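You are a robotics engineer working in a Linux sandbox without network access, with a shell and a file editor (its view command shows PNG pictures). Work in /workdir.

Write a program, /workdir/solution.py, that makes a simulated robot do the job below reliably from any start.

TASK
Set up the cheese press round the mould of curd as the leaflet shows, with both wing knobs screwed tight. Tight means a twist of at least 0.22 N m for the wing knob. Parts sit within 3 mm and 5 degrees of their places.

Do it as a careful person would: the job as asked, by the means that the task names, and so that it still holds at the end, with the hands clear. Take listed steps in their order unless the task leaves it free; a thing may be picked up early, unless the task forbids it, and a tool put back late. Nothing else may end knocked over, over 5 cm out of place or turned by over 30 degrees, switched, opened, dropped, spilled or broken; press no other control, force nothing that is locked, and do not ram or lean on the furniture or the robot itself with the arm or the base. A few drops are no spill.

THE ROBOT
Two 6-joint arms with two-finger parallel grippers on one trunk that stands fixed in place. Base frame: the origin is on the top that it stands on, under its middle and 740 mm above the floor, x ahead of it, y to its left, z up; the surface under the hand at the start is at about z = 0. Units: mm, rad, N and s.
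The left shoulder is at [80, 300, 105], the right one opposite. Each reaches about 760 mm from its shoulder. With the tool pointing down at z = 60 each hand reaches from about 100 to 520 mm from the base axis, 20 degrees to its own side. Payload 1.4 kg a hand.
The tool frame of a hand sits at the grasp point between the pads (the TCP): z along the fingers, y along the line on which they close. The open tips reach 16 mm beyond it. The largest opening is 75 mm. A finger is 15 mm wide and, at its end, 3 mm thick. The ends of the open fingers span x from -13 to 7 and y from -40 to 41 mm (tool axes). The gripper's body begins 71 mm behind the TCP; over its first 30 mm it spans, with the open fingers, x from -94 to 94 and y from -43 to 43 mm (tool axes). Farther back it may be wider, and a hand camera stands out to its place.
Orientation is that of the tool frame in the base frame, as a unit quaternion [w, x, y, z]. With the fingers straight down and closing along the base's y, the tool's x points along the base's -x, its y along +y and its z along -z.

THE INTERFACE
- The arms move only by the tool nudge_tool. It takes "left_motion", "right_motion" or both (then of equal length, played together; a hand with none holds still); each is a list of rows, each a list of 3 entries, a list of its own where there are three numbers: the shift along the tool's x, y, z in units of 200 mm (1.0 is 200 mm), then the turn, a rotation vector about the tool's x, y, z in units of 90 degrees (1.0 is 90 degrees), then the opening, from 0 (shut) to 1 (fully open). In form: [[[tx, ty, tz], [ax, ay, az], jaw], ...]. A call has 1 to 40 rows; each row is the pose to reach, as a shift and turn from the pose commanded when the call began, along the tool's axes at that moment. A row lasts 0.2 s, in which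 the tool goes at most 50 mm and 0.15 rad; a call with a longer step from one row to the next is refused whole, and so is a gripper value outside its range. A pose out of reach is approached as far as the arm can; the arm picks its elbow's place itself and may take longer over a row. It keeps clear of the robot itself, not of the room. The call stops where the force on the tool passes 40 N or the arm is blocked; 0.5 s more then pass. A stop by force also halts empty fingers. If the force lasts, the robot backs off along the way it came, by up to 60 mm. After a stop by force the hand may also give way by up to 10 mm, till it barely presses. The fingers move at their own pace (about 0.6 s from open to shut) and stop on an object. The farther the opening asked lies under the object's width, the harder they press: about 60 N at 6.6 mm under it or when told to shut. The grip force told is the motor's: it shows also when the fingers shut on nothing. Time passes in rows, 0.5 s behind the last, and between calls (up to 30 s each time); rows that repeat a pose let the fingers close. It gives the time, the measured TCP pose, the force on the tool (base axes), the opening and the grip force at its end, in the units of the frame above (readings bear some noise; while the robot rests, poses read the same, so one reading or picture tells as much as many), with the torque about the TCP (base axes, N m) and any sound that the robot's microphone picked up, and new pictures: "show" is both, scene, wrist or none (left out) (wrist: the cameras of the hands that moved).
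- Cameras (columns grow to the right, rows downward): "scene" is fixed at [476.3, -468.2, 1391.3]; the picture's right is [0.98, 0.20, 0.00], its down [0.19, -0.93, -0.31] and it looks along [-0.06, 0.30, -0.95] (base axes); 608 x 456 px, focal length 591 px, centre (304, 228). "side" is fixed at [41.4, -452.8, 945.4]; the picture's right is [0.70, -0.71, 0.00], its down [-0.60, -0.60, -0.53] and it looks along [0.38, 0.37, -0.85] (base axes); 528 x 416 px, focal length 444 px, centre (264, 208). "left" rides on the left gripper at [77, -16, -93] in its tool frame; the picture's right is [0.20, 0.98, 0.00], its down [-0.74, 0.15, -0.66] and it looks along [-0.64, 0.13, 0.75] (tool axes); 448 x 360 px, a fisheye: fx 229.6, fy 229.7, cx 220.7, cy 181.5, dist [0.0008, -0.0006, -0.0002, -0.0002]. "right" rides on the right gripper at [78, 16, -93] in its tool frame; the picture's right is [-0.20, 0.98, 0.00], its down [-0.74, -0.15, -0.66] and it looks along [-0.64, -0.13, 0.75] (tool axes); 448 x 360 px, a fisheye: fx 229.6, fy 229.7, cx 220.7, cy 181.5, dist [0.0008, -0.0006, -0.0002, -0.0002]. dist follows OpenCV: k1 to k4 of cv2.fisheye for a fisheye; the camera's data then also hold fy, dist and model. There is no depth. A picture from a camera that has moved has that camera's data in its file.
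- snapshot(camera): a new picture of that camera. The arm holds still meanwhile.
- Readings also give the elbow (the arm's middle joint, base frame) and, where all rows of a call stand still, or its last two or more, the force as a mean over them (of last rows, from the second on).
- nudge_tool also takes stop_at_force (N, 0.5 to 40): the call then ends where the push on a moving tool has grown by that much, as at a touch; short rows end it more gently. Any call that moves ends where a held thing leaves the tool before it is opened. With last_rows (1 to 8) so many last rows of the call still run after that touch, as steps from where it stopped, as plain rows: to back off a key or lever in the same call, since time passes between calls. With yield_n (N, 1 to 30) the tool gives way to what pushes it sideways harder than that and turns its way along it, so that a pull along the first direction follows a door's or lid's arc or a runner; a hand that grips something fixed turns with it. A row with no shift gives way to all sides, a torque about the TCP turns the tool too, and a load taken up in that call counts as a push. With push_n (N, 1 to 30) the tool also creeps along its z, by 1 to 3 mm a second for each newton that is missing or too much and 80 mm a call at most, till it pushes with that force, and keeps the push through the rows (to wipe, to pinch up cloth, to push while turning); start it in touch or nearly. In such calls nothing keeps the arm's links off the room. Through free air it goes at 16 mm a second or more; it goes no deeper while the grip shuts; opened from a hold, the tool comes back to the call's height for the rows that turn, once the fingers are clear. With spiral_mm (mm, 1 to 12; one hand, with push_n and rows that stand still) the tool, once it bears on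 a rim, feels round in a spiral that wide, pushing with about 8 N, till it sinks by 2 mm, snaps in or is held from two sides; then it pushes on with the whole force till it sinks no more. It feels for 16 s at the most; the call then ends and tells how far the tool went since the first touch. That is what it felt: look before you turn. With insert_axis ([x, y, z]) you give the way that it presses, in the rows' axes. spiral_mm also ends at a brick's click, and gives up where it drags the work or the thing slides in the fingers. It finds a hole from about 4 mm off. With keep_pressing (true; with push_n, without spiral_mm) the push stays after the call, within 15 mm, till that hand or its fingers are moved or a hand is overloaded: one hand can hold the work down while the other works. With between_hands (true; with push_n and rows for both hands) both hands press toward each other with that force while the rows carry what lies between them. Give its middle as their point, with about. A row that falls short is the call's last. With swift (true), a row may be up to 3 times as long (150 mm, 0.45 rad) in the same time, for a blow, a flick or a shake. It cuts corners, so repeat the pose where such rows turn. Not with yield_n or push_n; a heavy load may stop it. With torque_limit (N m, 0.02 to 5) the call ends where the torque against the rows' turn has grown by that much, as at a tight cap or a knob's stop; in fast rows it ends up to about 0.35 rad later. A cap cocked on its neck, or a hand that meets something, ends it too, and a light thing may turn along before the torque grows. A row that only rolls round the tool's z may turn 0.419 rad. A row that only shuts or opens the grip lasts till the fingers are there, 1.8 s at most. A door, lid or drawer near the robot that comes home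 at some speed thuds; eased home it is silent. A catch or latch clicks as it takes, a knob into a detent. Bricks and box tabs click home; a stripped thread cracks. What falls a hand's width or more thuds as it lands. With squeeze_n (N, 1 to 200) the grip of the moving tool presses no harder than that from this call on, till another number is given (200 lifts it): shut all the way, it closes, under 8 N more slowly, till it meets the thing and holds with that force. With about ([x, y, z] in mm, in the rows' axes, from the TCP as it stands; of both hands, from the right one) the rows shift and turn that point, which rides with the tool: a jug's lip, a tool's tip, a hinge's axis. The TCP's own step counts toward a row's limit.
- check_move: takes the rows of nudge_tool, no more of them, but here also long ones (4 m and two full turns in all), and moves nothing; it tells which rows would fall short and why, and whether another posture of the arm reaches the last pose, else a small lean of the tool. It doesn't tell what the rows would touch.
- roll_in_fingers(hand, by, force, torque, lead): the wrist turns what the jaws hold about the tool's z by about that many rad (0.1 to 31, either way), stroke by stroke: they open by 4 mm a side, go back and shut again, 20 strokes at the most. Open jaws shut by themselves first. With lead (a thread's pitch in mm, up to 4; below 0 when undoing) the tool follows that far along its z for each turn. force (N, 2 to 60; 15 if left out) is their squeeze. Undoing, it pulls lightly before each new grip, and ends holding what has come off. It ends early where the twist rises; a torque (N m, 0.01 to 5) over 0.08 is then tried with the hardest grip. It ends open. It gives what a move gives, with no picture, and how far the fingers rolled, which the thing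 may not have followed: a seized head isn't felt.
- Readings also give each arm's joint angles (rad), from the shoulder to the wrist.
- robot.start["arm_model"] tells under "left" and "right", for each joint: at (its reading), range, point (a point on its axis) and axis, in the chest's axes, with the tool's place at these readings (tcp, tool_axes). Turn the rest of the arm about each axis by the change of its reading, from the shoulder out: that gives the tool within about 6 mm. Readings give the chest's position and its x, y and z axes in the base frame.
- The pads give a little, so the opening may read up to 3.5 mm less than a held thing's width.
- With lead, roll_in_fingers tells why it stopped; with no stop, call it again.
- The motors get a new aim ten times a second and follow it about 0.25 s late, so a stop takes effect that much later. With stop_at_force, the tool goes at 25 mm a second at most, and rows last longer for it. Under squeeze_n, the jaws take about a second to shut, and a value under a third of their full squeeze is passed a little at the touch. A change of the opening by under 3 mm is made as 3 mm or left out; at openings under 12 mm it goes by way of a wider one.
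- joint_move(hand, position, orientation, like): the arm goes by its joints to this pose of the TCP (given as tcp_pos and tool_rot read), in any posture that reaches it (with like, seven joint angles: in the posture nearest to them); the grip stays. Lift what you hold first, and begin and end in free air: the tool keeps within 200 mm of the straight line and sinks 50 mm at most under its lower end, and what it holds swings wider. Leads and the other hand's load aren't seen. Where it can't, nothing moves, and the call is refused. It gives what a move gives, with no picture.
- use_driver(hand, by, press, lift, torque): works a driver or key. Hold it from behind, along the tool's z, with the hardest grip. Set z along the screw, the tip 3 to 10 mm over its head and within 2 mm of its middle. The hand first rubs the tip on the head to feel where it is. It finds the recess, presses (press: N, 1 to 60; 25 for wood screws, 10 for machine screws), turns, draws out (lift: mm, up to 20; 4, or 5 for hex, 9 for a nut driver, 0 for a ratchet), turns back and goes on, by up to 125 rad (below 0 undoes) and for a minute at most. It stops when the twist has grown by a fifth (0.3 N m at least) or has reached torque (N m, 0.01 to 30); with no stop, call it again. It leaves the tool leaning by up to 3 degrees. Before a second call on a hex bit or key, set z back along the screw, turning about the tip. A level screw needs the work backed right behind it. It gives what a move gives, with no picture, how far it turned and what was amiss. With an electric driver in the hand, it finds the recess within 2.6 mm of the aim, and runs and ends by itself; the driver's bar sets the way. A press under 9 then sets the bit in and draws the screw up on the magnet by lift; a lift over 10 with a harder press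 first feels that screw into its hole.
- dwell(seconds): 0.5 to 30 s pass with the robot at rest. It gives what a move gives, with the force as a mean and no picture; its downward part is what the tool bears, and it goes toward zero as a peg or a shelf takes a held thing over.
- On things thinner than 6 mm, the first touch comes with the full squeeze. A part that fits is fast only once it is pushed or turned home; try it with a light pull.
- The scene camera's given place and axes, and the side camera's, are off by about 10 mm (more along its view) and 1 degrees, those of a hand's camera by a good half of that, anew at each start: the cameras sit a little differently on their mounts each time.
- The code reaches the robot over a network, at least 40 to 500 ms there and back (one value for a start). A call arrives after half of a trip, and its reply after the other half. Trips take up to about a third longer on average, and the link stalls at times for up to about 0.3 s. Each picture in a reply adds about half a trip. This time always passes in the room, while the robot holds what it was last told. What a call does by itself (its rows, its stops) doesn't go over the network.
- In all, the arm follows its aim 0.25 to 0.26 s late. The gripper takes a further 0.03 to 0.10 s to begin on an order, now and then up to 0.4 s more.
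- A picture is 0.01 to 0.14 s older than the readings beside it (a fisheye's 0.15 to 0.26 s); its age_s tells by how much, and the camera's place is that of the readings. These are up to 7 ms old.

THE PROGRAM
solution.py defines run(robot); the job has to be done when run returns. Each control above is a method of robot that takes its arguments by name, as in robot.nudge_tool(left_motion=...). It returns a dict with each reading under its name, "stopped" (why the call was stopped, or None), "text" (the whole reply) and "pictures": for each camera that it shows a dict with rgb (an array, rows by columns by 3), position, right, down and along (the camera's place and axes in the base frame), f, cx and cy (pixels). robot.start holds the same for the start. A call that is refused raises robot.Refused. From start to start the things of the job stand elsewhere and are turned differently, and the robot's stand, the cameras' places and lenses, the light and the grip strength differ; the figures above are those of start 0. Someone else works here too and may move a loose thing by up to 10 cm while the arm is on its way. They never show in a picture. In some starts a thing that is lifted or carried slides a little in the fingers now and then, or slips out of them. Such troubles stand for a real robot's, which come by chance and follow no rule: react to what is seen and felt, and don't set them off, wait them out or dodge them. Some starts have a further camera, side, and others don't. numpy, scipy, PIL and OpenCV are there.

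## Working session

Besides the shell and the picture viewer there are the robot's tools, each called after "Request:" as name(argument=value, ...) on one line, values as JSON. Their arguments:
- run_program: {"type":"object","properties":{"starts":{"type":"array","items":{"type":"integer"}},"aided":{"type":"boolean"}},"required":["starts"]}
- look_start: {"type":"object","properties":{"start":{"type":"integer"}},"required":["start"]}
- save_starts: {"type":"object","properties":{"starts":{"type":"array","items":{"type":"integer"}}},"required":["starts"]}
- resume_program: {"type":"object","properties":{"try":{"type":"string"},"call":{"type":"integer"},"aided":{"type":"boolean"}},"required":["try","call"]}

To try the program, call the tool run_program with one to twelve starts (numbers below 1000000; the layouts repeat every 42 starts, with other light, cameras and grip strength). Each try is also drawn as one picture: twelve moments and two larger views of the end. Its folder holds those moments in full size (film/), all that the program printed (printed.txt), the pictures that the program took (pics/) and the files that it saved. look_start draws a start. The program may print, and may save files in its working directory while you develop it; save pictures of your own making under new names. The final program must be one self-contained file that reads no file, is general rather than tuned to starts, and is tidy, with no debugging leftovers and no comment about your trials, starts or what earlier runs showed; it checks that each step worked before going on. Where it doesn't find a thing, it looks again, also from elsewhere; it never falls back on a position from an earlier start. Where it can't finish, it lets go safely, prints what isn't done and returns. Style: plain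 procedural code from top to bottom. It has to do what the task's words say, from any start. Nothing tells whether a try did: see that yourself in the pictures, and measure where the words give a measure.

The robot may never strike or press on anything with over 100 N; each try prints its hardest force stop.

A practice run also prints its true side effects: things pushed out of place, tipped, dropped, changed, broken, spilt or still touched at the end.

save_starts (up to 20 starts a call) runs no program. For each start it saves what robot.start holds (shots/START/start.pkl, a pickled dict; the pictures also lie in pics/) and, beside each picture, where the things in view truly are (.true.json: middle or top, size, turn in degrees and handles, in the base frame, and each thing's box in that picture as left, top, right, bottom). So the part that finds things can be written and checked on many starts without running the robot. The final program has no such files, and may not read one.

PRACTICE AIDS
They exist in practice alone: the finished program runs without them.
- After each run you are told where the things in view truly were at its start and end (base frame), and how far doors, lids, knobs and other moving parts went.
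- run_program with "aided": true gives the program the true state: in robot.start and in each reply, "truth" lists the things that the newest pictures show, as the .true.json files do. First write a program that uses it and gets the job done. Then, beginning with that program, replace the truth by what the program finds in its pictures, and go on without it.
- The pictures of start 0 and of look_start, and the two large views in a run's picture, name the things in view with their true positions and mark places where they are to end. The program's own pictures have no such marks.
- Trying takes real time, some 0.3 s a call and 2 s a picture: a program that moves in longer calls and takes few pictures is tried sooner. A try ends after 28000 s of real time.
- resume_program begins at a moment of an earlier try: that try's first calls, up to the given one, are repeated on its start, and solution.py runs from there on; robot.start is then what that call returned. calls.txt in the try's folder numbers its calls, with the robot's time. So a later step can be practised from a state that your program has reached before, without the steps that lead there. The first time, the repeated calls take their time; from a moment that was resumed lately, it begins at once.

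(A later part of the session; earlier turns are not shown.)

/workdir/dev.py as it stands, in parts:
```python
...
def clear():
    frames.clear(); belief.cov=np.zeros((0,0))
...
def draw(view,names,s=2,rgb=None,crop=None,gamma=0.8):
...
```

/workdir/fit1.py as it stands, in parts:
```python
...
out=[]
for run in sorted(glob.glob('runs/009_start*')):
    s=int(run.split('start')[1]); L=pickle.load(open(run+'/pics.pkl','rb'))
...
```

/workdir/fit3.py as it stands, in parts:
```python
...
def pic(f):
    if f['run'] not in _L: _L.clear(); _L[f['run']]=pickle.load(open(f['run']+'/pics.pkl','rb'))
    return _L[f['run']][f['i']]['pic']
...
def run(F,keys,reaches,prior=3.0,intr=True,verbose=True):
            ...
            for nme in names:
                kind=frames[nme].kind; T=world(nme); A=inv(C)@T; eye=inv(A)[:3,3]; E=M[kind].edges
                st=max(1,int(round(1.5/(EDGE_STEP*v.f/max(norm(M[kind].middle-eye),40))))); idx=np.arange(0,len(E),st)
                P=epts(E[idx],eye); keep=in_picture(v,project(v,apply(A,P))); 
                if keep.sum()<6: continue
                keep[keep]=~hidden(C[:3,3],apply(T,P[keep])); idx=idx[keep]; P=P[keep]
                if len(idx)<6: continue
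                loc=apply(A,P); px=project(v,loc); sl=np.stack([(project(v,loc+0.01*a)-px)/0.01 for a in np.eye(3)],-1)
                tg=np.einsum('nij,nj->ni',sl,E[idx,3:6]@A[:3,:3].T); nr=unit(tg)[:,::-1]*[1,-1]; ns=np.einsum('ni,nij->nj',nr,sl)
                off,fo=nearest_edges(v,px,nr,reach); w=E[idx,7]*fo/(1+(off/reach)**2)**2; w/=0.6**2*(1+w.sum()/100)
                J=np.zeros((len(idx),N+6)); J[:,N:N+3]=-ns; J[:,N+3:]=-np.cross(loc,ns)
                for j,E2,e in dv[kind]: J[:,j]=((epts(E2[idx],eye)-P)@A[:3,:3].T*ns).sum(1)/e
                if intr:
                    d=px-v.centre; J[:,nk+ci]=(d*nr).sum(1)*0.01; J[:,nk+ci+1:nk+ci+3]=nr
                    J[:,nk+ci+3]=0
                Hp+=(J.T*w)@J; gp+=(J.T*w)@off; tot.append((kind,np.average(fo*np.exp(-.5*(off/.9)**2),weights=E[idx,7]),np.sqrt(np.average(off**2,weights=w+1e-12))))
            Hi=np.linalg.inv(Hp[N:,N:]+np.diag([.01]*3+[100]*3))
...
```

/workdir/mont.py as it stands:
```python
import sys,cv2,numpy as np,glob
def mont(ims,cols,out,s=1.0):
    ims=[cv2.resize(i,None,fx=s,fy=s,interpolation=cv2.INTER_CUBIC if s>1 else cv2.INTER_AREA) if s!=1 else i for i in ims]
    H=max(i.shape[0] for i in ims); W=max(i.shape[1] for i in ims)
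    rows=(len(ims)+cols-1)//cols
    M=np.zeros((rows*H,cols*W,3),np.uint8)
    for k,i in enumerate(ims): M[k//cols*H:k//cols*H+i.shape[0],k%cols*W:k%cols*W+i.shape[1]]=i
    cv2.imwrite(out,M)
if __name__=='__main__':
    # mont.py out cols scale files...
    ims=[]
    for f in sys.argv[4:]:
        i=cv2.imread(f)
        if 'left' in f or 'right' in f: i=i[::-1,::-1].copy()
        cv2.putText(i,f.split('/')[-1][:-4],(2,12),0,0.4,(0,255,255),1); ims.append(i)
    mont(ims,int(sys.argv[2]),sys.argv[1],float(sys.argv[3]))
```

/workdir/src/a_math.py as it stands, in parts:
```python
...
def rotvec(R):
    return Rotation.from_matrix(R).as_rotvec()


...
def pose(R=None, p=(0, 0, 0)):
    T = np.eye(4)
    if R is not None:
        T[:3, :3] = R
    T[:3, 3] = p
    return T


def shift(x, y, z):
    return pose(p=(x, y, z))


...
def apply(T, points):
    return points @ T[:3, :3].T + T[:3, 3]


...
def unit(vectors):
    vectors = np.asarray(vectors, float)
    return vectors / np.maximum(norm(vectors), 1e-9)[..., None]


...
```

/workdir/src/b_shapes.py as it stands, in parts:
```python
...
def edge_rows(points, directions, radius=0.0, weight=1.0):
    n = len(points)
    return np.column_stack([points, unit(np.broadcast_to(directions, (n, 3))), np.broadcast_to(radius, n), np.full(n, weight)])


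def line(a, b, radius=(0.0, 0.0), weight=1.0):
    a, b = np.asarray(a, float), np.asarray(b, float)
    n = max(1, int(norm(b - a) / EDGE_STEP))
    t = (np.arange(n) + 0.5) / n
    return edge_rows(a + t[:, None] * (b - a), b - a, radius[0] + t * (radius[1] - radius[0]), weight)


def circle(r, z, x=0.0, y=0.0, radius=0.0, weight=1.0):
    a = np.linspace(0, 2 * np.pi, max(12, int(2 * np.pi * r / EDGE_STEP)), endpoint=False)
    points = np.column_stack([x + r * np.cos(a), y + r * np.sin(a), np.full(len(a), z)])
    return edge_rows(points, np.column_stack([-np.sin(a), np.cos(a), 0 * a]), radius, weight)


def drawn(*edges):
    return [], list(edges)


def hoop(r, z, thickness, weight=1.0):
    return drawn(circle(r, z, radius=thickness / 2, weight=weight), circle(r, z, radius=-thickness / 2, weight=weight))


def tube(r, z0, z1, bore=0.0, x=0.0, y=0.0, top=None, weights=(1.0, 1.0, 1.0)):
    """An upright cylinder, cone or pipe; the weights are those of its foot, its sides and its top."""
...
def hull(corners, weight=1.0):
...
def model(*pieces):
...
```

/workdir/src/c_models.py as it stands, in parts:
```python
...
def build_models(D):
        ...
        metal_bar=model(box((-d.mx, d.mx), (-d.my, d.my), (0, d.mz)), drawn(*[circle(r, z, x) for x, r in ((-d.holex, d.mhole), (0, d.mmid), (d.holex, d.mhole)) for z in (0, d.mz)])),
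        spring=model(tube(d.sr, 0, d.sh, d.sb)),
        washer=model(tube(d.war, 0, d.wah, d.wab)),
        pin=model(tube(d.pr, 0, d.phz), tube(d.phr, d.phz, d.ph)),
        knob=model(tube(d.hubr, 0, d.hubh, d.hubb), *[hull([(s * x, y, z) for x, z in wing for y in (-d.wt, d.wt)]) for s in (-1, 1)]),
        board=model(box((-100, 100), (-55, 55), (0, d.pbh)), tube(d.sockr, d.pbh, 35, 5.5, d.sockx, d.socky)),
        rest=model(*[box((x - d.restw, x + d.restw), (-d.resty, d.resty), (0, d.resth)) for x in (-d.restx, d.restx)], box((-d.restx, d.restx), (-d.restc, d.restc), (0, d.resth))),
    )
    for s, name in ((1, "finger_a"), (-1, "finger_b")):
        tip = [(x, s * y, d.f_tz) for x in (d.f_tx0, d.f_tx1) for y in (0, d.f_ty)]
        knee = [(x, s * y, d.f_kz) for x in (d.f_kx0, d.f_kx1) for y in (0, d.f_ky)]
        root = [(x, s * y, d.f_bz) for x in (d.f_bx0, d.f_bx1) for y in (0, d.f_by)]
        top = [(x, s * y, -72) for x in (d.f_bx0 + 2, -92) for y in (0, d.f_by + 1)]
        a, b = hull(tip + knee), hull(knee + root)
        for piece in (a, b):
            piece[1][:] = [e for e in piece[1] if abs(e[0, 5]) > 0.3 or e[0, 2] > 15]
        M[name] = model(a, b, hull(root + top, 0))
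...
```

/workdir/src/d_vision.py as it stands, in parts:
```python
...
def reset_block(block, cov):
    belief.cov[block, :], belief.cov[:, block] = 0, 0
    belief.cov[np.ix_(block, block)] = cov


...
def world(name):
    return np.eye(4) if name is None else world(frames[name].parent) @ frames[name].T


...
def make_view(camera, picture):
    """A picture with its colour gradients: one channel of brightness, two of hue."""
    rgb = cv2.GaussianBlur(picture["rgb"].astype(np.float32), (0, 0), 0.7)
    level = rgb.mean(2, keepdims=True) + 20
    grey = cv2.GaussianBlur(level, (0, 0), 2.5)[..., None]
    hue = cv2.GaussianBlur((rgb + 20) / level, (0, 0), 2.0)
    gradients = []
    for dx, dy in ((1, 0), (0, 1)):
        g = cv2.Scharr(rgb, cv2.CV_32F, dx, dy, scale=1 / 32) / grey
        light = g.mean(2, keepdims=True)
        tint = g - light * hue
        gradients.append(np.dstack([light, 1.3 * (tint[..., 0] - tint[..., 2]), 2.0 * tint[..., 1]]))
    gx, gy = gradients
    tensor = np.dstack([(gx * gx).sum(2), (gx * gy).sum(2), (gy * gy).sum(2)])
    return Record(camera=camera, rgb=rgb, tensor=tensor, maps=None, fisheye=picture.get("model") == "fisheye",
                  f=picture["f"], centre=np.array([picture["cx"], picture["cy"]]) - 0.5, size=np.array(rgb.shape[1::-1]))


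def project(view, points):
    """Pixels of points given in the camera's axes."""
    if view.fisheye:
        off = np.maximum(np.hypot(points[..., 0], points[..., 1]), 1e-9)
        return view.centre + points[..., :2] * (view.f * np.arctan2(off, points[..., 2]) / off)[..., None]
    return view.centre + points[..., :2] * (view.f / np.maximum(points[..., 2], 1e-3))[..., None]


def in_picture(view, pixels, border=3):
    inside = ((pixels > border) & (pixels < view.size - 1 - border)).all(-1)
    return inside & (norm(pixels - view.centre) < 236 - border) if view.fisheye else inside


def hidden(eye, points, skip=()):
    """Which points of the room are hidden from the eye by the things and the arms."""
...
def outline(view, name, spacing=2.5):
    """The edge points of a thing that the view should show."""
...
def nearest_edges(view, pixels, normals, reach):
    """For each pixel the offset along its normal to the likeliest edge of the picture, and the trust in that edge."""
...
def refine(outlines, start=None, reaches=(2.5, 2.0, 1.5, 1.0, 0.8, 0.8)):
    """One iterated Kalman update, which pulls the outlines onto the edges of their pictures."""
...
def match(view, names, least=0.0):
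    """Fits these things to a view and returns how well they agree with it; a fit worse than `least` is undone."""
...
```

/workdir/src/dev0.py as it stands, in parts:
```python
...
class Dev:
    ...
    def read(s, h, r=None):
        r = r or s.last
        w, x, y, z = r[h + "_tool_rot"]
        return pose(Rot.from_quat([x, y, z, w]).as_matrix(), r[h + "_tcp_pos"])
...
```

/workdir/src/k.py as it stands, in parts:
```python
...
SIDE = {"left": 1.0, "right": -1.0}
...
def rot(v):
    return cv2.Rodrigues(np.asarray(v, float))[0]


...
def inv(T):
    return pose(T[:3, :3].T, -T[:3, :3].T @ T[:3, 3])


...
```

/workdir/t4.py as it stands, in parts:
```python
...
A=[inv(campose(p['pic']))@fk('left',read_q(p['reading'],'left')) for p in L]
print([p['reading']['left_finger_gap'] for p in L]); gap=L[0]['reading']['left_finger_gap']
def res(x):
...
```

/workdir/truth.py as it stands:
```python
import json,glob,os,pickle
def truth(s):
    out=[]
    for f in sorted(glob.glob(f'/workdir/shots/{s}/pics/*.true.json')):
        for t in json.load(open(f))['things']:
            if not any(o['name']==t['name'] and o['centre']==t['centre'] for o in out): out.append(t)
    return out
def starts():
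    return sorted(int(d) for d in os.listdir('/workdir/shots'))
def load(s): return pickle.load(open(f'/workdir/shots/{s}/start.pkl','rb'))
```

View /workdir/v/a.png

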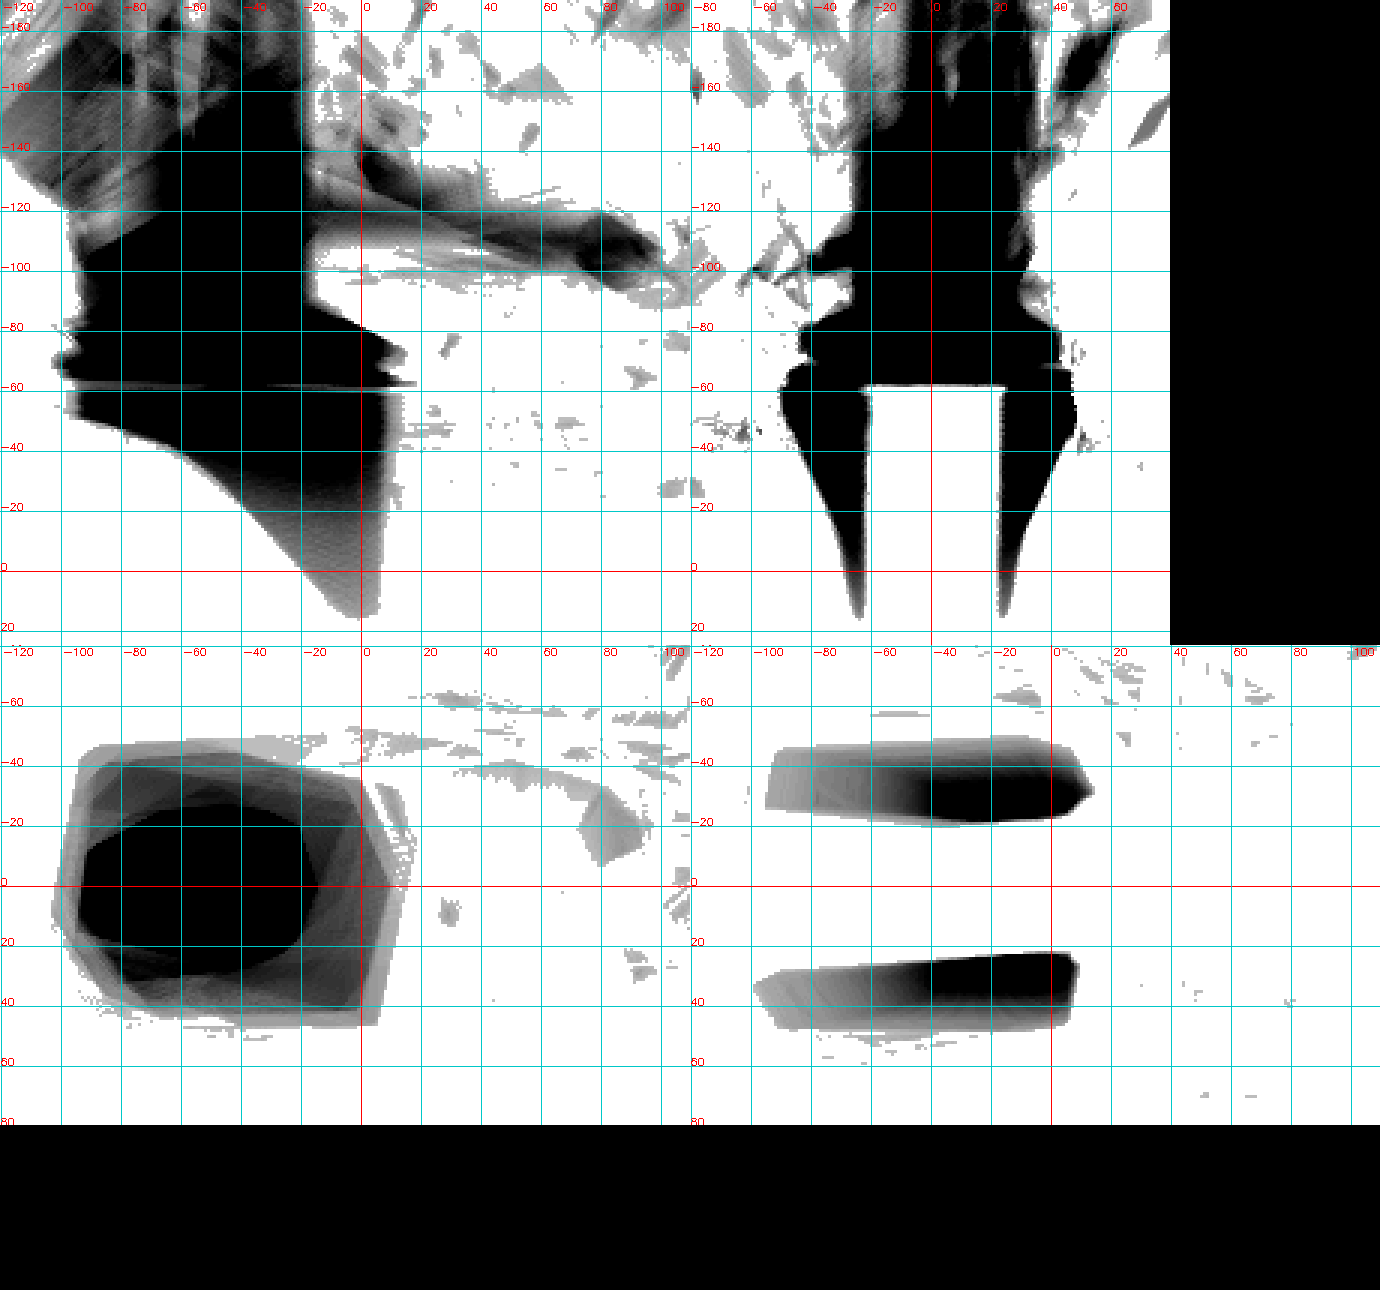

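```bash
cd /workdir && cat > fit4.py <<'EOF'
from dev import *
from fit3 import epts
Z=[16,13,0,-20,-38,-52,-62]
P0=np.array([ # z, front inner, front outer, back, thickness
 [16,3,3,-5,2.2],[13,5,5,-8,2.8],[0,5.3,5.3,-19,6],[-20,5.7,5.7,-37,11.5],[-38,6,6,-60,18.5],[-52,6,6,-94,24.5],[-62,6,6,-94,24.5]],float)
def finger(P,s):
    rings=[np.array([(xi,0,z),(xo,s*t,z),(xb,s*t,z),(xb,0,z)]) for z,xi,xo,xb,t in P]
    def ln(a,b,n): 
        t=(np.arange(n)+.5)/n; return edge_rows(a+t[:,None]*(b-a),b-a)
    E=[ln(a[k],b[k],max(2,int((Z[i]-Z[i+1])/1.2))) for i,(a,b) in enumerate(zip(rings,rings[1:])) for k in range(4)]
    E+=[ln(rings[0][k],rings[0][(k+1)%4],(2,6)[k%2]) for k in range(4)]
    E+=[ln(rings[-1][1],rings[-1][2],50)]
    return Record(solids=[hull(np.vstack([a,b]))[0][0] for a,b in zip(rings,rings[1:])],edges=np.vstack(E),corners=np.vstack(rings),middle=np.array([-44,s*12,-25.]),radius=75)
MODELS['palm']=model(box((-96,4),(-44,44),(-82,-62.5),0),tube(28,-190,-82,x=-44,weights=(0,0,0)))
obs=[];X={}
for run in sorted(glob.glob('runs/012_start*')+glob.glob('runs/009_start*')):
    s=int(run.split('start')[1]); L=pickle.load(open(run+'/pics.pkl','rb')); k=0
    for i,p in enumerate(L):
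        h=p['cam']
        if h not in SIDE: continue
        if p['tag']=='other':
            key=('o',k); X[key]=inv(pickle.load(open('t4.pkl','rb'))[k]); k+=1
            obs.append((key,make_view('c',p['pic']),p['reading']['left_finger_gap'])); continue
        if '009' in run and i%2: continue
        key=(s,h); X.setdefault(key,CAMERA_MOUNT[h].copy()); obs.append((key,make_view('c',p['pic']),p['reading'][h+'_finger_gap']))
def setup(P,key,gap):
    MODELS['finger_a'],MODELS['finger_b']=FM
    clear(); put('hand',np.eye(4),(0,0,0,0),None,'palm'); put('c',X[key],(5,5,0.7*DEG,0.7*DEG))
    put('a',shift(0,gap/2,0),(0,0,0,0),None,'finger_a'); put('b',shift(0,-gap/2,0),(0,0,0,0),None,'finger_b')
P=P0.copy(); FM=[finger(P,s) for s in(1,-1)]
for key in X:
    if key[0]=='o': continue
    best=(0,None)
    for k,v,gap in obs:
        if k==key and gap>70:
            setup(P,key,gap); v.camera='c'; sc=match(v,['a','b']); v.maps=None
            if sc>best[0]: best=sc,world('c')
    X[key]=best[1]
keys=list(X); nk=P.size; N=nk+6*len(keys)
sig=np.full(P.shape,2.0); sig[:,0]=0.01; sig[-1,0]=3; sig[2,1]=0.1; sig[4,1]=0.5
for reach in(2.5,2.5,2,2,1.5,1.5,1,1,1,0.8,0.8,0.8):
    FM=[finger(P,s) for s in(1,-1)]; dF=[[finger(P+0.01*e.reshape(P.shape),s).edges for e in np.eye(nk)] for s in(1,-1)]
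    H=np.zeros((N,N)); g=np.zeros(N); rs={}
    for key,v,gap in obs:
        setup(P,key,gap); C=X[key]; b=nk+6*keys.index(key)
        for f,nme in enumerate('ab'):
            T=world(nme); A=inv(C)@T; E=FM[f].edges; idx=np.arange(len(E)); pts=E[:,:3]
            keep=in_picture(v,project(v,apply(A,pts)))&~hidden(C[:3,3],apply(T,pts)); idx=idx[keep]; pts=pts[keep]
            if len(idx)<5: continue
            loc=apply(A,pts); px=project(v,loc); sl=np.stack([(project(v,loc+0.01*a)-px)/0.01 for a in np.eye(3)],-1)
            tg=np.einsum('nij,nj->ni',sl,E[idx,3:6]@A[:3,:3].T); nr=unit(tg)[:,::-1]*[1,-1]; ns=np.einsum('ni,nij->nj',nr,sl)
            off,fo=nearest_edges(v,px,nr,reach); w=fo**2/(1+(off/reach)**2)**2; w/=0.5**2*(1+w.sum()/100)
            if key[0]=='o': w*=4
            J=np.zeros((len(idx),N)); J[:,b:b+3]=-ns; J[:,b+3:b+6]=-np.cross(loc,ns)
            for j in range(nk): J[:,j]=((dF[f][j][idx,:3]-pts)@A[:3,:3].T*ns).sum(1)/0.01
            H+=(J.T*w)@J; g+=(J.T*w)@off; rs.setdefault(key,[]).append(np.sqrt(np.average(off**2,weights=w+1e-12)))
    H[:nk,:nk]+=np.diag(1/sig.ravel()**2); g[:nk]-=((P-P0)/sig**2).ravel()
    for i,key in enumerate(keys):
        b=nk+6*i
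        if key[0]=='o': H[b:b+6,b:b+6]+=np.diag([.05]*3+[3000]*3); continue
        E=inv(CAMERA_MOUNT[key[1]])@X[key]; W=1/np.array([4,4,4]+[0.5*DEG]*3)**2
        H[b:b+6,b:b+6]+=np.diag(W); g[b:b+6]-=W*np.r_[E[:3,3],rotvec(E[:3,:3])]
    x=np.linalg.solve(H,g); P+=x[:nk].reshape(P.shape)
    for i,key in enumerate(keys): d=x[nk+6*i:nk+6*i+6]; X[key]=X[key]@pose(rot(d[3:]),d[:3])
print(P)
for key in keys:
    if key[0]!='o': E=inv(CAMERA_MOUNT[key[1]])@X[key]; print(key,E[:3,3],rotvec(E[:3,:3])/DEG,np.round(np.mean(rs[key]),2))
FM=[finger(P,s) for s in(1,-1)]; ims=[]
for key,v,gap in [o for o in obs if o[0][0]=='o'][1::3]+[o for o in obs if o[0]==(4,'left')][6:11:4]+[o for o in obs if o[0]==(2,'right')][7:8]:
    setup(P,key,gap); v.camera='c'; im=draw(v,['a','b'],2,gamma=0.5); ims.append(im[220:720,150:800] if key[0]=='o' else im[:500,130:780])
mont(ims,3,'v/a.png'); pickle.dump((P,X),open('fit4.pkl','wb'))
EOF
time OMP_NUM_THREADS=1 python3 fit4.py
```

```text
[[ 16.     3.26   6.58  -5.24   0.96]
 [ 13.     4.55   5.15  -8.64   2.72]
 [ -0.     5.17   5.02 -18.98   4.51]
 [-19.99   6.94   5.55 -34.32   9.52]
 [-38.     8.08   5.69 -47.58  17.25]
 [-52.     8.59   3.56 -82.52  24.18]
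 [-60.6    5.26   2.77 -88.49  24.6 ]]
(0, 'left') [-6.52  4.62 -2.55] [ 0.47 -1.   -0.21] 0.4
(0, 'right') [ 1.63  3.76 11.2 ] [ 0.62  0.54 -0.  ] 0.4
(1, 'left') [ 2.36  5.93 -3.9 ] [ 0.79 -0.87  0.24] 0.37
(1, 'right') [3.29 1.71 6.98] [ 0.73 -0.02 -0.21] 0.38
(2, 'left') [-3.71  6.23 11.04] [ 0.73 -0.61 -0.26] 0.44
(2, 'right') [ 4.5  -1.87  4.4 ] [ 0.68  0.76 -0.26] 0.43
(4, 'left') [-0.88  3.17 -4.58] [ 0.99 -0.09 -0.16] 0.42
(4, 'right') [ 3.07 -3.94 13.03] [ 0.88  0.72 -0.09] 0.45
(5, 'left') [-1.6   1.5   6.83] [ 0.5  -0.52  0.29] 0.48
(5, 'right') [ 5.75 -4.26  3.12] [ 0.36  0.65 -0.06] 0.43
(6, 'left') [ 0.04  5.27 -5.63] [ 0.6  -0.4   0.35] 0.37
(6, 'right') [-2.52  4.96  3.87] [1.23 0.49 0.06] 0.38
real	0m16.273s
user	0m15.444s
sys	0m0.792s
```

View /workdir/v/a.png

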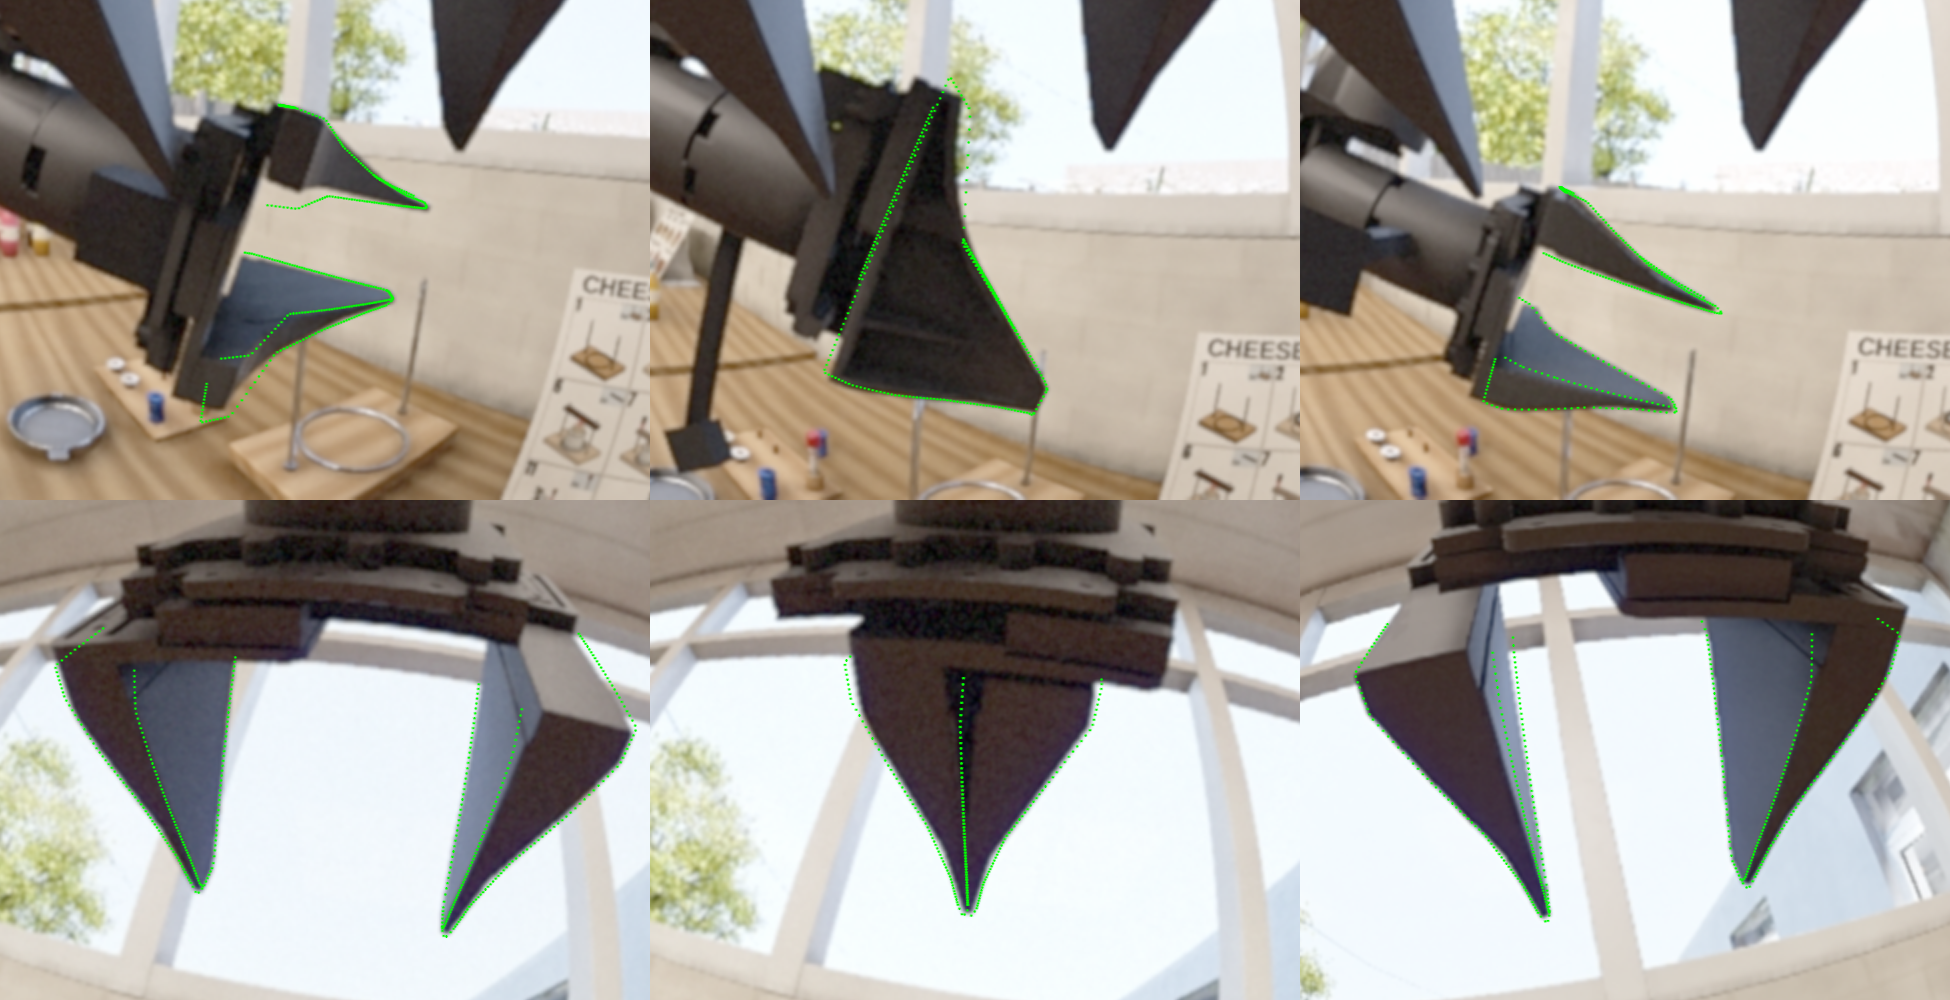

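```bash
cd /workdir && python3 - <<'EOF'
s=open('fit4.py').read()
s=s.replace("[-62,6,6,-94,24.5]],float)","[-62,6,6,-94,24.5]],float)\nP0=np.c_[P0,[0,0,.5,1.5,2.5,3,3.5],[0,0,.5,1.5,2.5,3,3.5]]; P0[:,3]=-5,-8,-19,-36,-55,-90,-92")
s=s.replace("np.array([(xi,0,z),(xo,s*t,z),(xb,s*t,z),(xb,0,z)]) for z,xi,xo,xb,t in P","np.array([(xi,s*yf,z),(xo,s*t,z),(xb,s*t,z),(xb,s*yb,z)]) for z,xi,xo,xb,t,yf,yb in P")
s=s.replace("sig[4,1]=0.5","sig[4,1]=0.5; sig[:2,5:]=0.1; sig[:2,1:]=np.minimum(sig[:2,1:],0.5); sig[4:,3]=6")
s=s.replace("    x=np.linalg.solve(H,g)","""    for l in range(len(P)):
        for c0,c1,sg in((1,2,0.5),(5,6,0.4)):
            a=np.zeros(N); a[l*7+c0]=1; a[l*7+c1]=-1; H+=np.outer(a,a)/sg**2; g-=a*(P[l,c0]-P[l,c1])/sg**2
    x=np.linalg.solve(H,g)""")
s=s.replace("for reach in(2.5,2.5,2,2,1.5,1.5,1,1,1,0.8,0.8,0.8)","for reach in(3,3,2.5,2.5,2,2,1.5,1.5,1,1,1,1,1,0.8,0.8,0.8,0.8,0.8)")
open('fit4.py','w').write(s)
s=open('src/d_vision.py').read()
s=s.replace("grey = cv2.GaussianBlur(level, (0, 0), 2.5)[..., None]","grey = cv2.GaussianBlur(level, (0, 0), 4.0)[..., None]")
open('src/d_vision.py','w').write(s)
EOF
time OMP_NUM_THREADS=1 python3 fit4.py
```

```text
[[ 16.     5.26   4.9   -5.42   2.58   0.11   0.28]
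 [ 13.     4.69   5.25  -8.21   3.18   0.04   0.17]
 [ -0.01   5.25   4.81 -19.92   5.23   0.31   0.32]
 [-19.99   5.2    5.21 -37.94  10.69   1.55   1.55]
 [-38.     5.09   5.19 -55.05  18.54   2.6    2.86]
 [-52.     5.11   4.25 -89.32  24.83   3.42   4.76]
 [-60.68   5.66   2.12 -92.49  25.58   5.23   4.79]]
(0, 'left') [-7.97  3.55 -3.66] [ 0.06 -0.45 -0.21] 0.29
(0, 'right') [ 2.7   2.89 10.27] [ 0.24  0.1  -0.06] 0.28
(1, 'left') [ 0.95  4.64 -5.07] [ 0.26 -0.31  0.13] 0.26
(1, 'right') [4.33 0.84 5.99] [ 0.39 -0.44 -0.29] 0.27
(2, 'left') [-4.53  5.31  9.99] [ 0.31 -0.27 -0.14] 0.34
(2, 'right') [ 5.62 -2.71  3.29] [ 0.4   0.31 -0.33] 0.36
(4, 'left') [-0.02  1.6  -7.12] [ 0.11 -0.48 -0.01] 0.34
(4, 'right') [ 4.07 -4.71 12.01] [ 0.62  0.28 -0.19] 0.34
(5, 'left') [-2.77  0.68  5.03] [-0.09 -0.09  0.21] 0.39
(5, 'right') [ 6.95 -5.05  2.15] [ 0.1   0.17 -0.05] 0.34
(6, 'left') [-1.09  4.08 -6.77] [0.14 0.04 0.32] 0.26
(6, 'right') [-1.42  3.97  2.73] [0.8  0.02 0.04] 0.27
real	0m24.928s
user	0m24.294s
sys	0m0.617s
```

View /workdir/v/a.png

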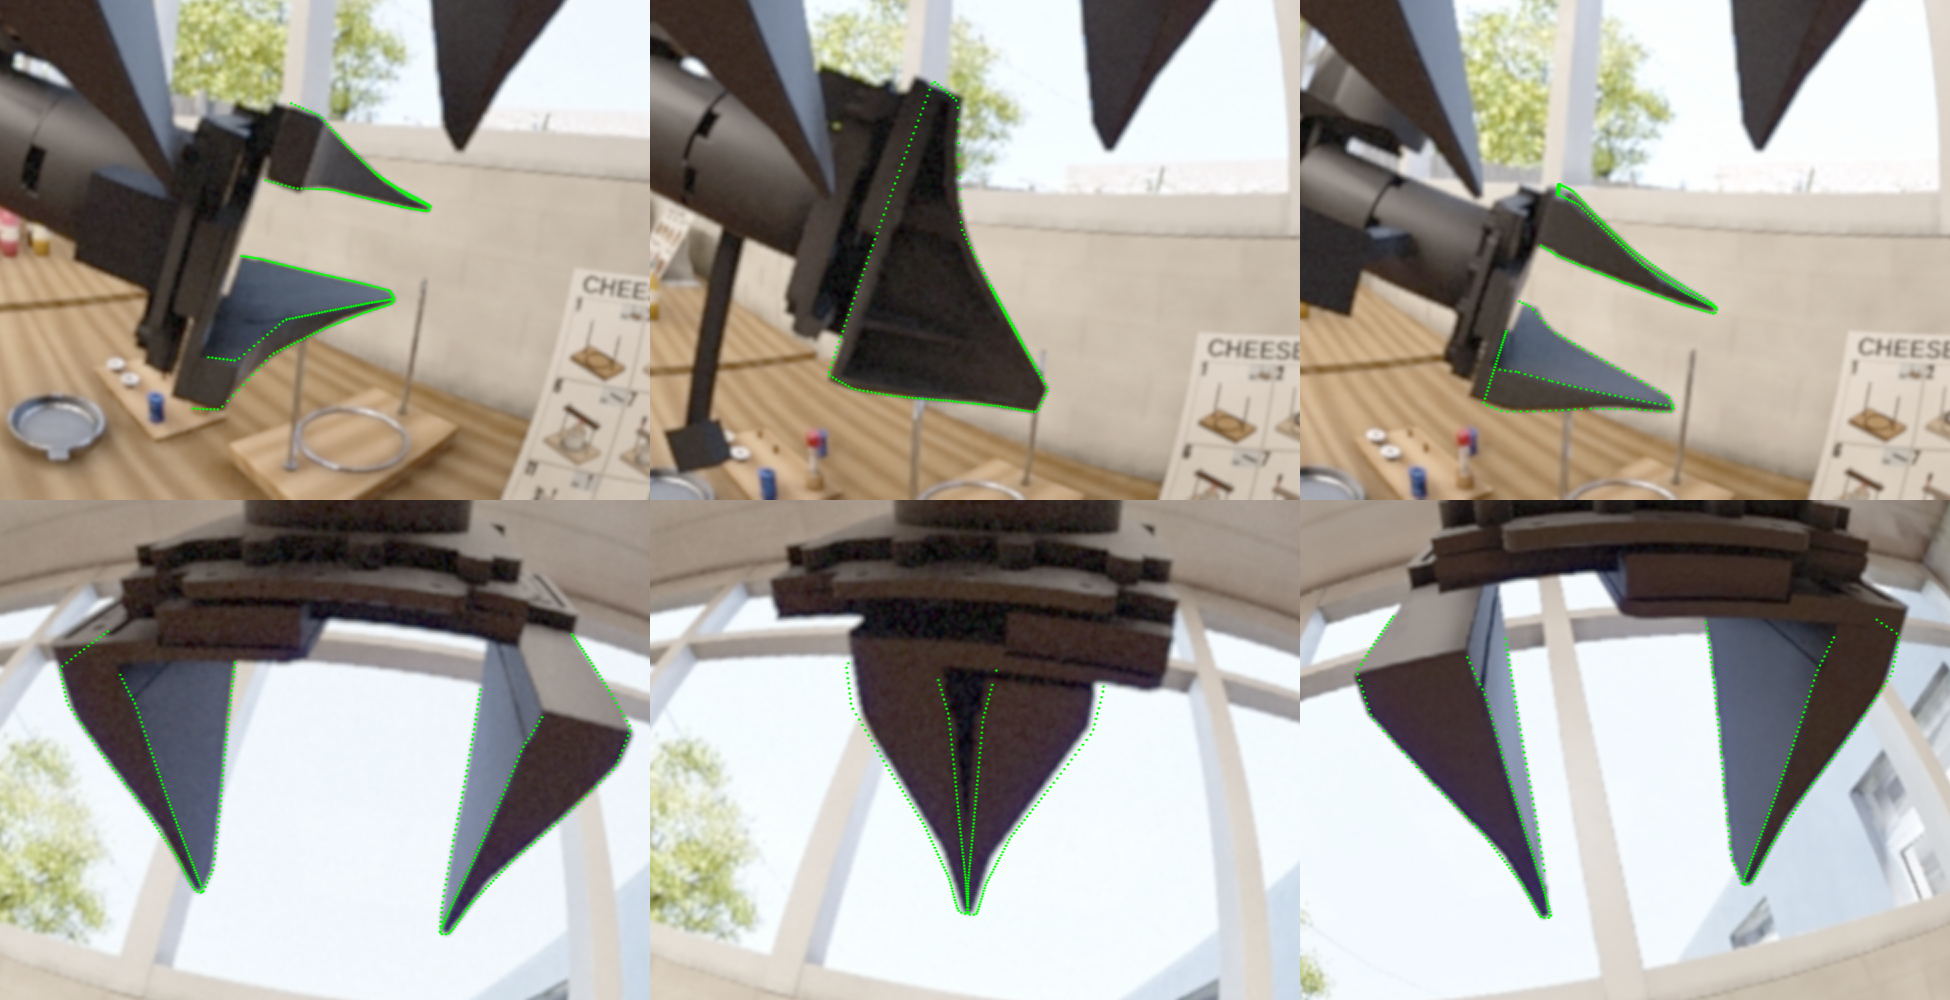

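```bash
cd /workdir && python3 - <<'EOF'
s=open('fit4.py').read()
s=s.replace("obs.append((key,make_view('c',p['pic']),p['reading'][h+'_finger_gap']))","obs.append((key,make_view('c',p['pic']),p['reading'][h+'_finger_gap'] if p['reading'][h+'_finger_gap']>0.5 else -2.))")
s=s.replace("FM=[finger(P,s) for s in(1,-1)]; ims=[]","""FM=[finger(P,s) for s in(1,-1)]; ims=[]; res={}
for key,v,gap in obs:
    setup(P,key,gap); v.camera='c'; put('c',X[key],(0,0,0,0))
    for n in 'ab': reset_block(frames[n].block,np.diag([0,4,0,0,0,0.]))
    refine([outline(v,n,1.5) for n in 'ab']); res.setdefault(round(gap),[]).append((world('a')[1,3]-world('b')[1,3]-gap,(world('a')[1,3]+world('b')[1,3])/2))
for k in sorted(res): print(k,len(res[k]),np.mean(res[k],0),np.std(res[k],0))""")
open('fit4.py','w').write(s)
EOF
time OMP_NUM_THREADS=1 python3 fit4.py
```

```text
[[ 16.     5.37   4.91  -5.4    2.56   0.07   0.24]
 [ 13.     4.69   5.24  -8.31   3.16   0.01   0.16]
 [ -0.01   5.25   4.77 -19.98   5.21   0.28   0.29]
 [-19.99   5.2    5.22 -38.03  10.64   1.51   1.53]
 [-38.     5.11   5.21 -55.18  18.47   2.52   2.83]
 [-52.     5.12   4.33 -90.84  24.69   3.36   4.71]
 [-60.83   5.67   2.39 -91.25  25.12   5.21   4.39]]
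(0, 'left') [-7.91  3.63 -3.47] [ 0.12 -0.47 -0.2 ] 0.3
(0, 'right') [ 2.61  2.97 10.39] [ 0.29  0.14 -0.07] 0.28
(1, 'left') [ 1.01  4.72 -4.89] [ 0.32 -0.33  0.15] 0.26
(1, 'right') [4.25 0.91 6.12] [ 0.44 -0.41 -0.3 ] 0.27
(2, 'left') [-4.44  5.31 10.15] [ 0.33 -0.31 -0.13] 0.29
(2, 'right') [ 5.51 -2.65  3.45] [ 0.44  0.35 -0.34] 0.29
(4, 'left') [ 0.01  1.69 -6.89] [ 0.18 -0.49 -0.  ] 0.3
(4, 'right') [ 3.96 -4.65 12.12] [ 0.65  0.33 -0.2 ] 0.28
(5, 'left') [-2.76  0.72  5.21] [-0.04 -0.1   0.2 ] 0.35
(5, 'right') [ 6.86 -4.99  2.31] [ 0.14  0.21 -0.06] 0.29
(6, 'left') [-1.03  4.18 -6.58] [0.21 0.02 0.34] 0.26
(6, 'right') [-1.49  4.05  2.88] [0.86 0.05 0.02] 0.27
-2 6 [-0.36  0.03] [0.06 0.03]
14 1 [-0.01 -0.08] [0. 0.]
15 9 [ 0.06 -0.  ] [0.09 0.02]
16 2 [-0.06 -0.01] [0.02 0.03]
19 6 [0.19 0.01] [0.11 0.02]
38 18 [-0.02 -0.  ] [0.09 0.04]
46 18 [0.03 0.  ] [0.08 0.03]
56 6 [ 0.05 -0.  ] [0.08 0.03]
74 2 [0.04 0.  ] [0.02 0.  ]
75 52 [-0.03  0.01] [0.09 0.02]
real	0m24.099s
user	0m23.571s
sys	0m0.524s
```

```bash
cd /workdir
cat > src/c_models.py <<'EOF'


D = dict(bh=26.0, ringR=63.0, ringz=27.0, ringt=5.0, rodr=4.0, colr=7.0, colz=30.0, rodtop=224.0,
         dishb=57.5, disht=60.0, dishh=20.0, dishw=2.5, iringR=48.0, iringz=5.0, iringt=4.5, spw=10.6, spz=16.0,
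         mr=45.0, mh=72.0, mw=3.3, curd=47.0, fr=41.0, fh=7.5, fbr=21.0, fbh=36.0, fpr=6.0, fph=45.0,
         kr=28.0, kh=26.0, kb=6.8, wy=16.0, wh=18.5, whole=4.8, my=14.2, mz=9.5, mhole=4.7, mmid=5.3,
         sr=10.8, sh=37.5, sb=4.6, war=13.0, wah=4.5, wab=5.0, pr=4.8, phr=8.7, phz=68.0, ph=85.0,
         hubr=8.5, hubh=14.0, hubb=4.0, wt=2.6, w0=7.0, w1=24.0, wz0=2.0, wz1=10.5, wz2=23.5, wz3=23.8,
         pbh=10.0, sockr=11.5, sockx=75.0, socky=29.0, restx=52.0, resty=48.0, restw=4.5, resth=14.0, restc=7.6)
ROD_X = 95.0
FINGER = np.array([  # z, then the front and back x, then the inner and outer y
    (16, 5.1, -5.4, 0.15, 2.55), (13, 5.0, -8.3, 0.1, 3.15), (0, 5.0, -20, 0.3, 5.2), (-20, 5.2, -38, 1.5, 10.65),
    (-38, 5.15, -55.2, 2.65, 18.5), (-52, 4.7, -91, 3.6, 24.7), (-62, 4, -91, 4.6, 25.1)])


def finger(side):
    rings = [[(x, side * y, z) for x in (front, back) for y in (inner, outer)] for z, front, back, inner, outer in FINGER]
    ridges = [line(a, b) for k in range(5) for a, b in list(zip(rings[k], rings[k + 1]))[:4 if k < 4 else 2]]
    end = [line(rings[0][i], rings[0][j]) for i, j in ((0, 1), (1, 3), (3, 2), (2, 0))]
    return model(drawn(*ridges, *end), *[hull(sum(rings[i:j + 1], []), 0) for i, j in ((0, 2), (2, 3), (3, 4), (4, 6))])


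def build_models(D):
    d = Record(**D)
    rods = [piece for x in (-ROD_X, ROD_X) for piece in (tube(d.rodr, d.bh, d.rodtop, x=x, weights=(0, 1, 1)), tube(d.colr, d.bh, d.colz, x=x, weights=(.5, .5, .5)))]
    wing = [(d.w0, d.wz0), (d.w0, d.wz2), (d.w1, d.wz3), (d.w1, d.wz1), (d.w0 + 2, d.wz0)]
    return dict(
        base=model(box((-125, 125), (-75, 75), (0, d.bh), 0.6), hoop(d.ringR, d.ringz, d.ringt), *rods),
        dish=model(tube(d.dishb, 0, d.dishh, d.dishb - d.dishw, top=d.disht), tube(d.dishb - 1, 0, 2, weights=(0, 0, 0)), hoop(d.iringR, d.iringz, d.iringt, 0.5),
                   box((-d.spw, d.spw), (-76, -59), (d.spz, d.dishh))),
        mould=model(tube(d.mr, 0, d.mh, d.mr - d.mw), tube(d.mr - d.mw, 0, d.curd, weights=(0, 0, 0.3))),
        follower=model(tube(d.fr, 0, d.fh), tube(d.fbr, d.fh, d.fbh), tube(d.fpr, d.fbh, d.fph, weights=(.5, .5, .5))),
        block=model(tube(d.kr, 0, d.kh, d.kb)),
        wooden_bar=model(box((-115, 115), (-d.wy, d.wy), (0, d.wh)), drawn(*[circle(d.whole, z, x) for x in (-ROD_X, ROD_X) for z in (0, d.wh)])),
        metal_bar=model(box((-115, 115), (-d.my, d.my), (0, d.mz)), drawn(*[circle(r, z, x) for x, r in ((-ROD_X, d.mhole), (0, d.mmid), (ROD_X, d.mhole)) for z in (0, d.mz)])),
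        spring=model(tube(d.sr, 0, d.sh, d.sb)),
        washer=model(tube(d.war, 0, d.wah, d.wab)),
        pin=model(tube(d.pr, 0, d.phz), tube(d.phr, d.phz, d.ph)),
        knob=model(tube(d.hubr, 0, d.hubh, d.hubb), *[hull([(s * x, y, z) for x, z in wing for y in (-d.wt, d.wt)]) for s in (-1, 1)]),
        board=model(box((-100, 100), (-55, 55), (0, d.pbh)), tube(d.sockr, d.pbh, 35, 5.5, d.sockx, d.socky)),
        rest=model(*[box((x - d.restw, x + d.restw), (-d.resty, d.resty), (0, d.resth)) for x in (-d.restx, d.restx)], box((-d.restx, d.restx), (-d.restc, d.restc), (0, 5))),
        leaflet=model(hull([(x, y, z) for x in (-210, 210) for y, z in ((-96, 0), (96, 0), (0, 265))])),
        finger_a=finger(1),
        finger_b=finger(-1),
        palm=model(box((-96, 4), (-44, 44), (-82, -62.5), 0), tube(28, -190, -82, x=-44, weights=(0, 0, 0))),
    )


MODELS = build_models(D)
EOF
python3 - <<'EOF'
import truth,numpy as np
for s in truth.starts():
    T=truth.truth(s); b=[t for t in T if t['name'].startswith('cheese')][0]; l=[t for t in T if t['name']=='leaflet']
    c=np.array(b['centre'][:2]); a=np.radians(b['yaw']); u=95*np.array([np.cos(a),np.sin(a)])
    r=sorted(int(min(np.hypot(*(c+k*u-[60,y])) for y in(300,-300))) for k in(1,-1))
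    if s<42 or s==60: print(s,c.astype(int),int(b['yaw']),r,l and (l[0]['centre'][:2],l[0]['yaw']),end=' | ' if s%2==0 else '\n')
EOF
python3 mont.py v/a.png 3 1 shots/{0,2,5,9,13,22}/pics/000_side.png
```

```text
0 [564 102] -7 [450, 633] ([662.0, -279.0], -86.0) | 1 [440 155] -79 [365, 463] ([626.0, -243.0], -91.0)
2 [528 -15] 11 [460, 634] ([644.0, -411.0], -89.0) | 3 [517 -42] 7 [438, 613] []
4 [549 174] 176 [411, 598] ([638.0, -222.0], -84.0) | 5 [394  92] -87 [347, 450] ([606.0, -221.0], -90.0)
6 [511 157] -176 [386, 562] ([575.0, -197.0], -99.0) | 7 [389 159] -90 [332, 404] ([598.0, -156.0], -93.0)
8 [510 100] 5 [411, 577] ([641.0, -260.0], -98.0) | 9 [434  61] -87 [396, 463] ([639.0, -251.0], -90.0)
10 [420 200] -90 [360, 409] ([667.0, -124.0], -89.0) | 11 [454  41] -88 [423, 467] ([627.0, -318.0], -87.0)
12 [486 205] -2 [343, 530] [] | 13 [533 154] 17 [419, 576] ([666.0, -190.0], -93.0)
14 [416 154] -92 [362, 427] [] | 15 [438 144] -84 [373, 461] []
16 [542 155] 7 [418, 591] ([643.0, -181.0], -85.0) | 17 [496  94] 178 [396, 570] []
19 [420 250] -90 [362, 388] ([647.0, -91.0], -87.0)
21 [420 250] -90 [362, 388] ([627.0, -69.0], -92.0)
22 [431 -64] -86 [403, 453] ([661.0, -366.0], -93.0) | 23 [435 155] -95 [386, 438] []
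24 [417 147] -92 [364, 431] [] | 25 [426 135] -97 [384, 439] []
26 [385 104] -99 [354, 424] ([607.0, -216.0], -89.0) | 27 [516 168] -167 [394, 559] ([654.0, -172.0], -93.0)
28 [483 197] 2 [344, 527] [] | 29 [445 263] -85 [381, 414] []
30 [514  -6] 169 [461, 612] ([664.0, -378.0], -86.0) | 32 [426 153] -84 [359, 446] [] | 33 [ 513 -229] 180 [364, 552] []
34 [595  92] -8 [482, 666] ([637.0, -281.0], -92.0) | 35 [534 186] 166 [392, 582] ([641.0, -187.0], -90.0)
36 [482  71] -155 [430, 542] ([607.0, -292.0], -91.0) | 37 [530 -24] -158 [451, 628] ([615.0, -433.0], -94.0)
38 [546  77] -14 [441, 628] ([627.0, -261.0], -89.0) | 39 [418 159] -91 [362, 427] ([633.0, -183.0], -89.0)
40 [ 483 -104] -179 [381, 554] [] | 41 [430 162] -90 [372, 437] []
60 [369 216] 92 [305, 359] [] | 
```

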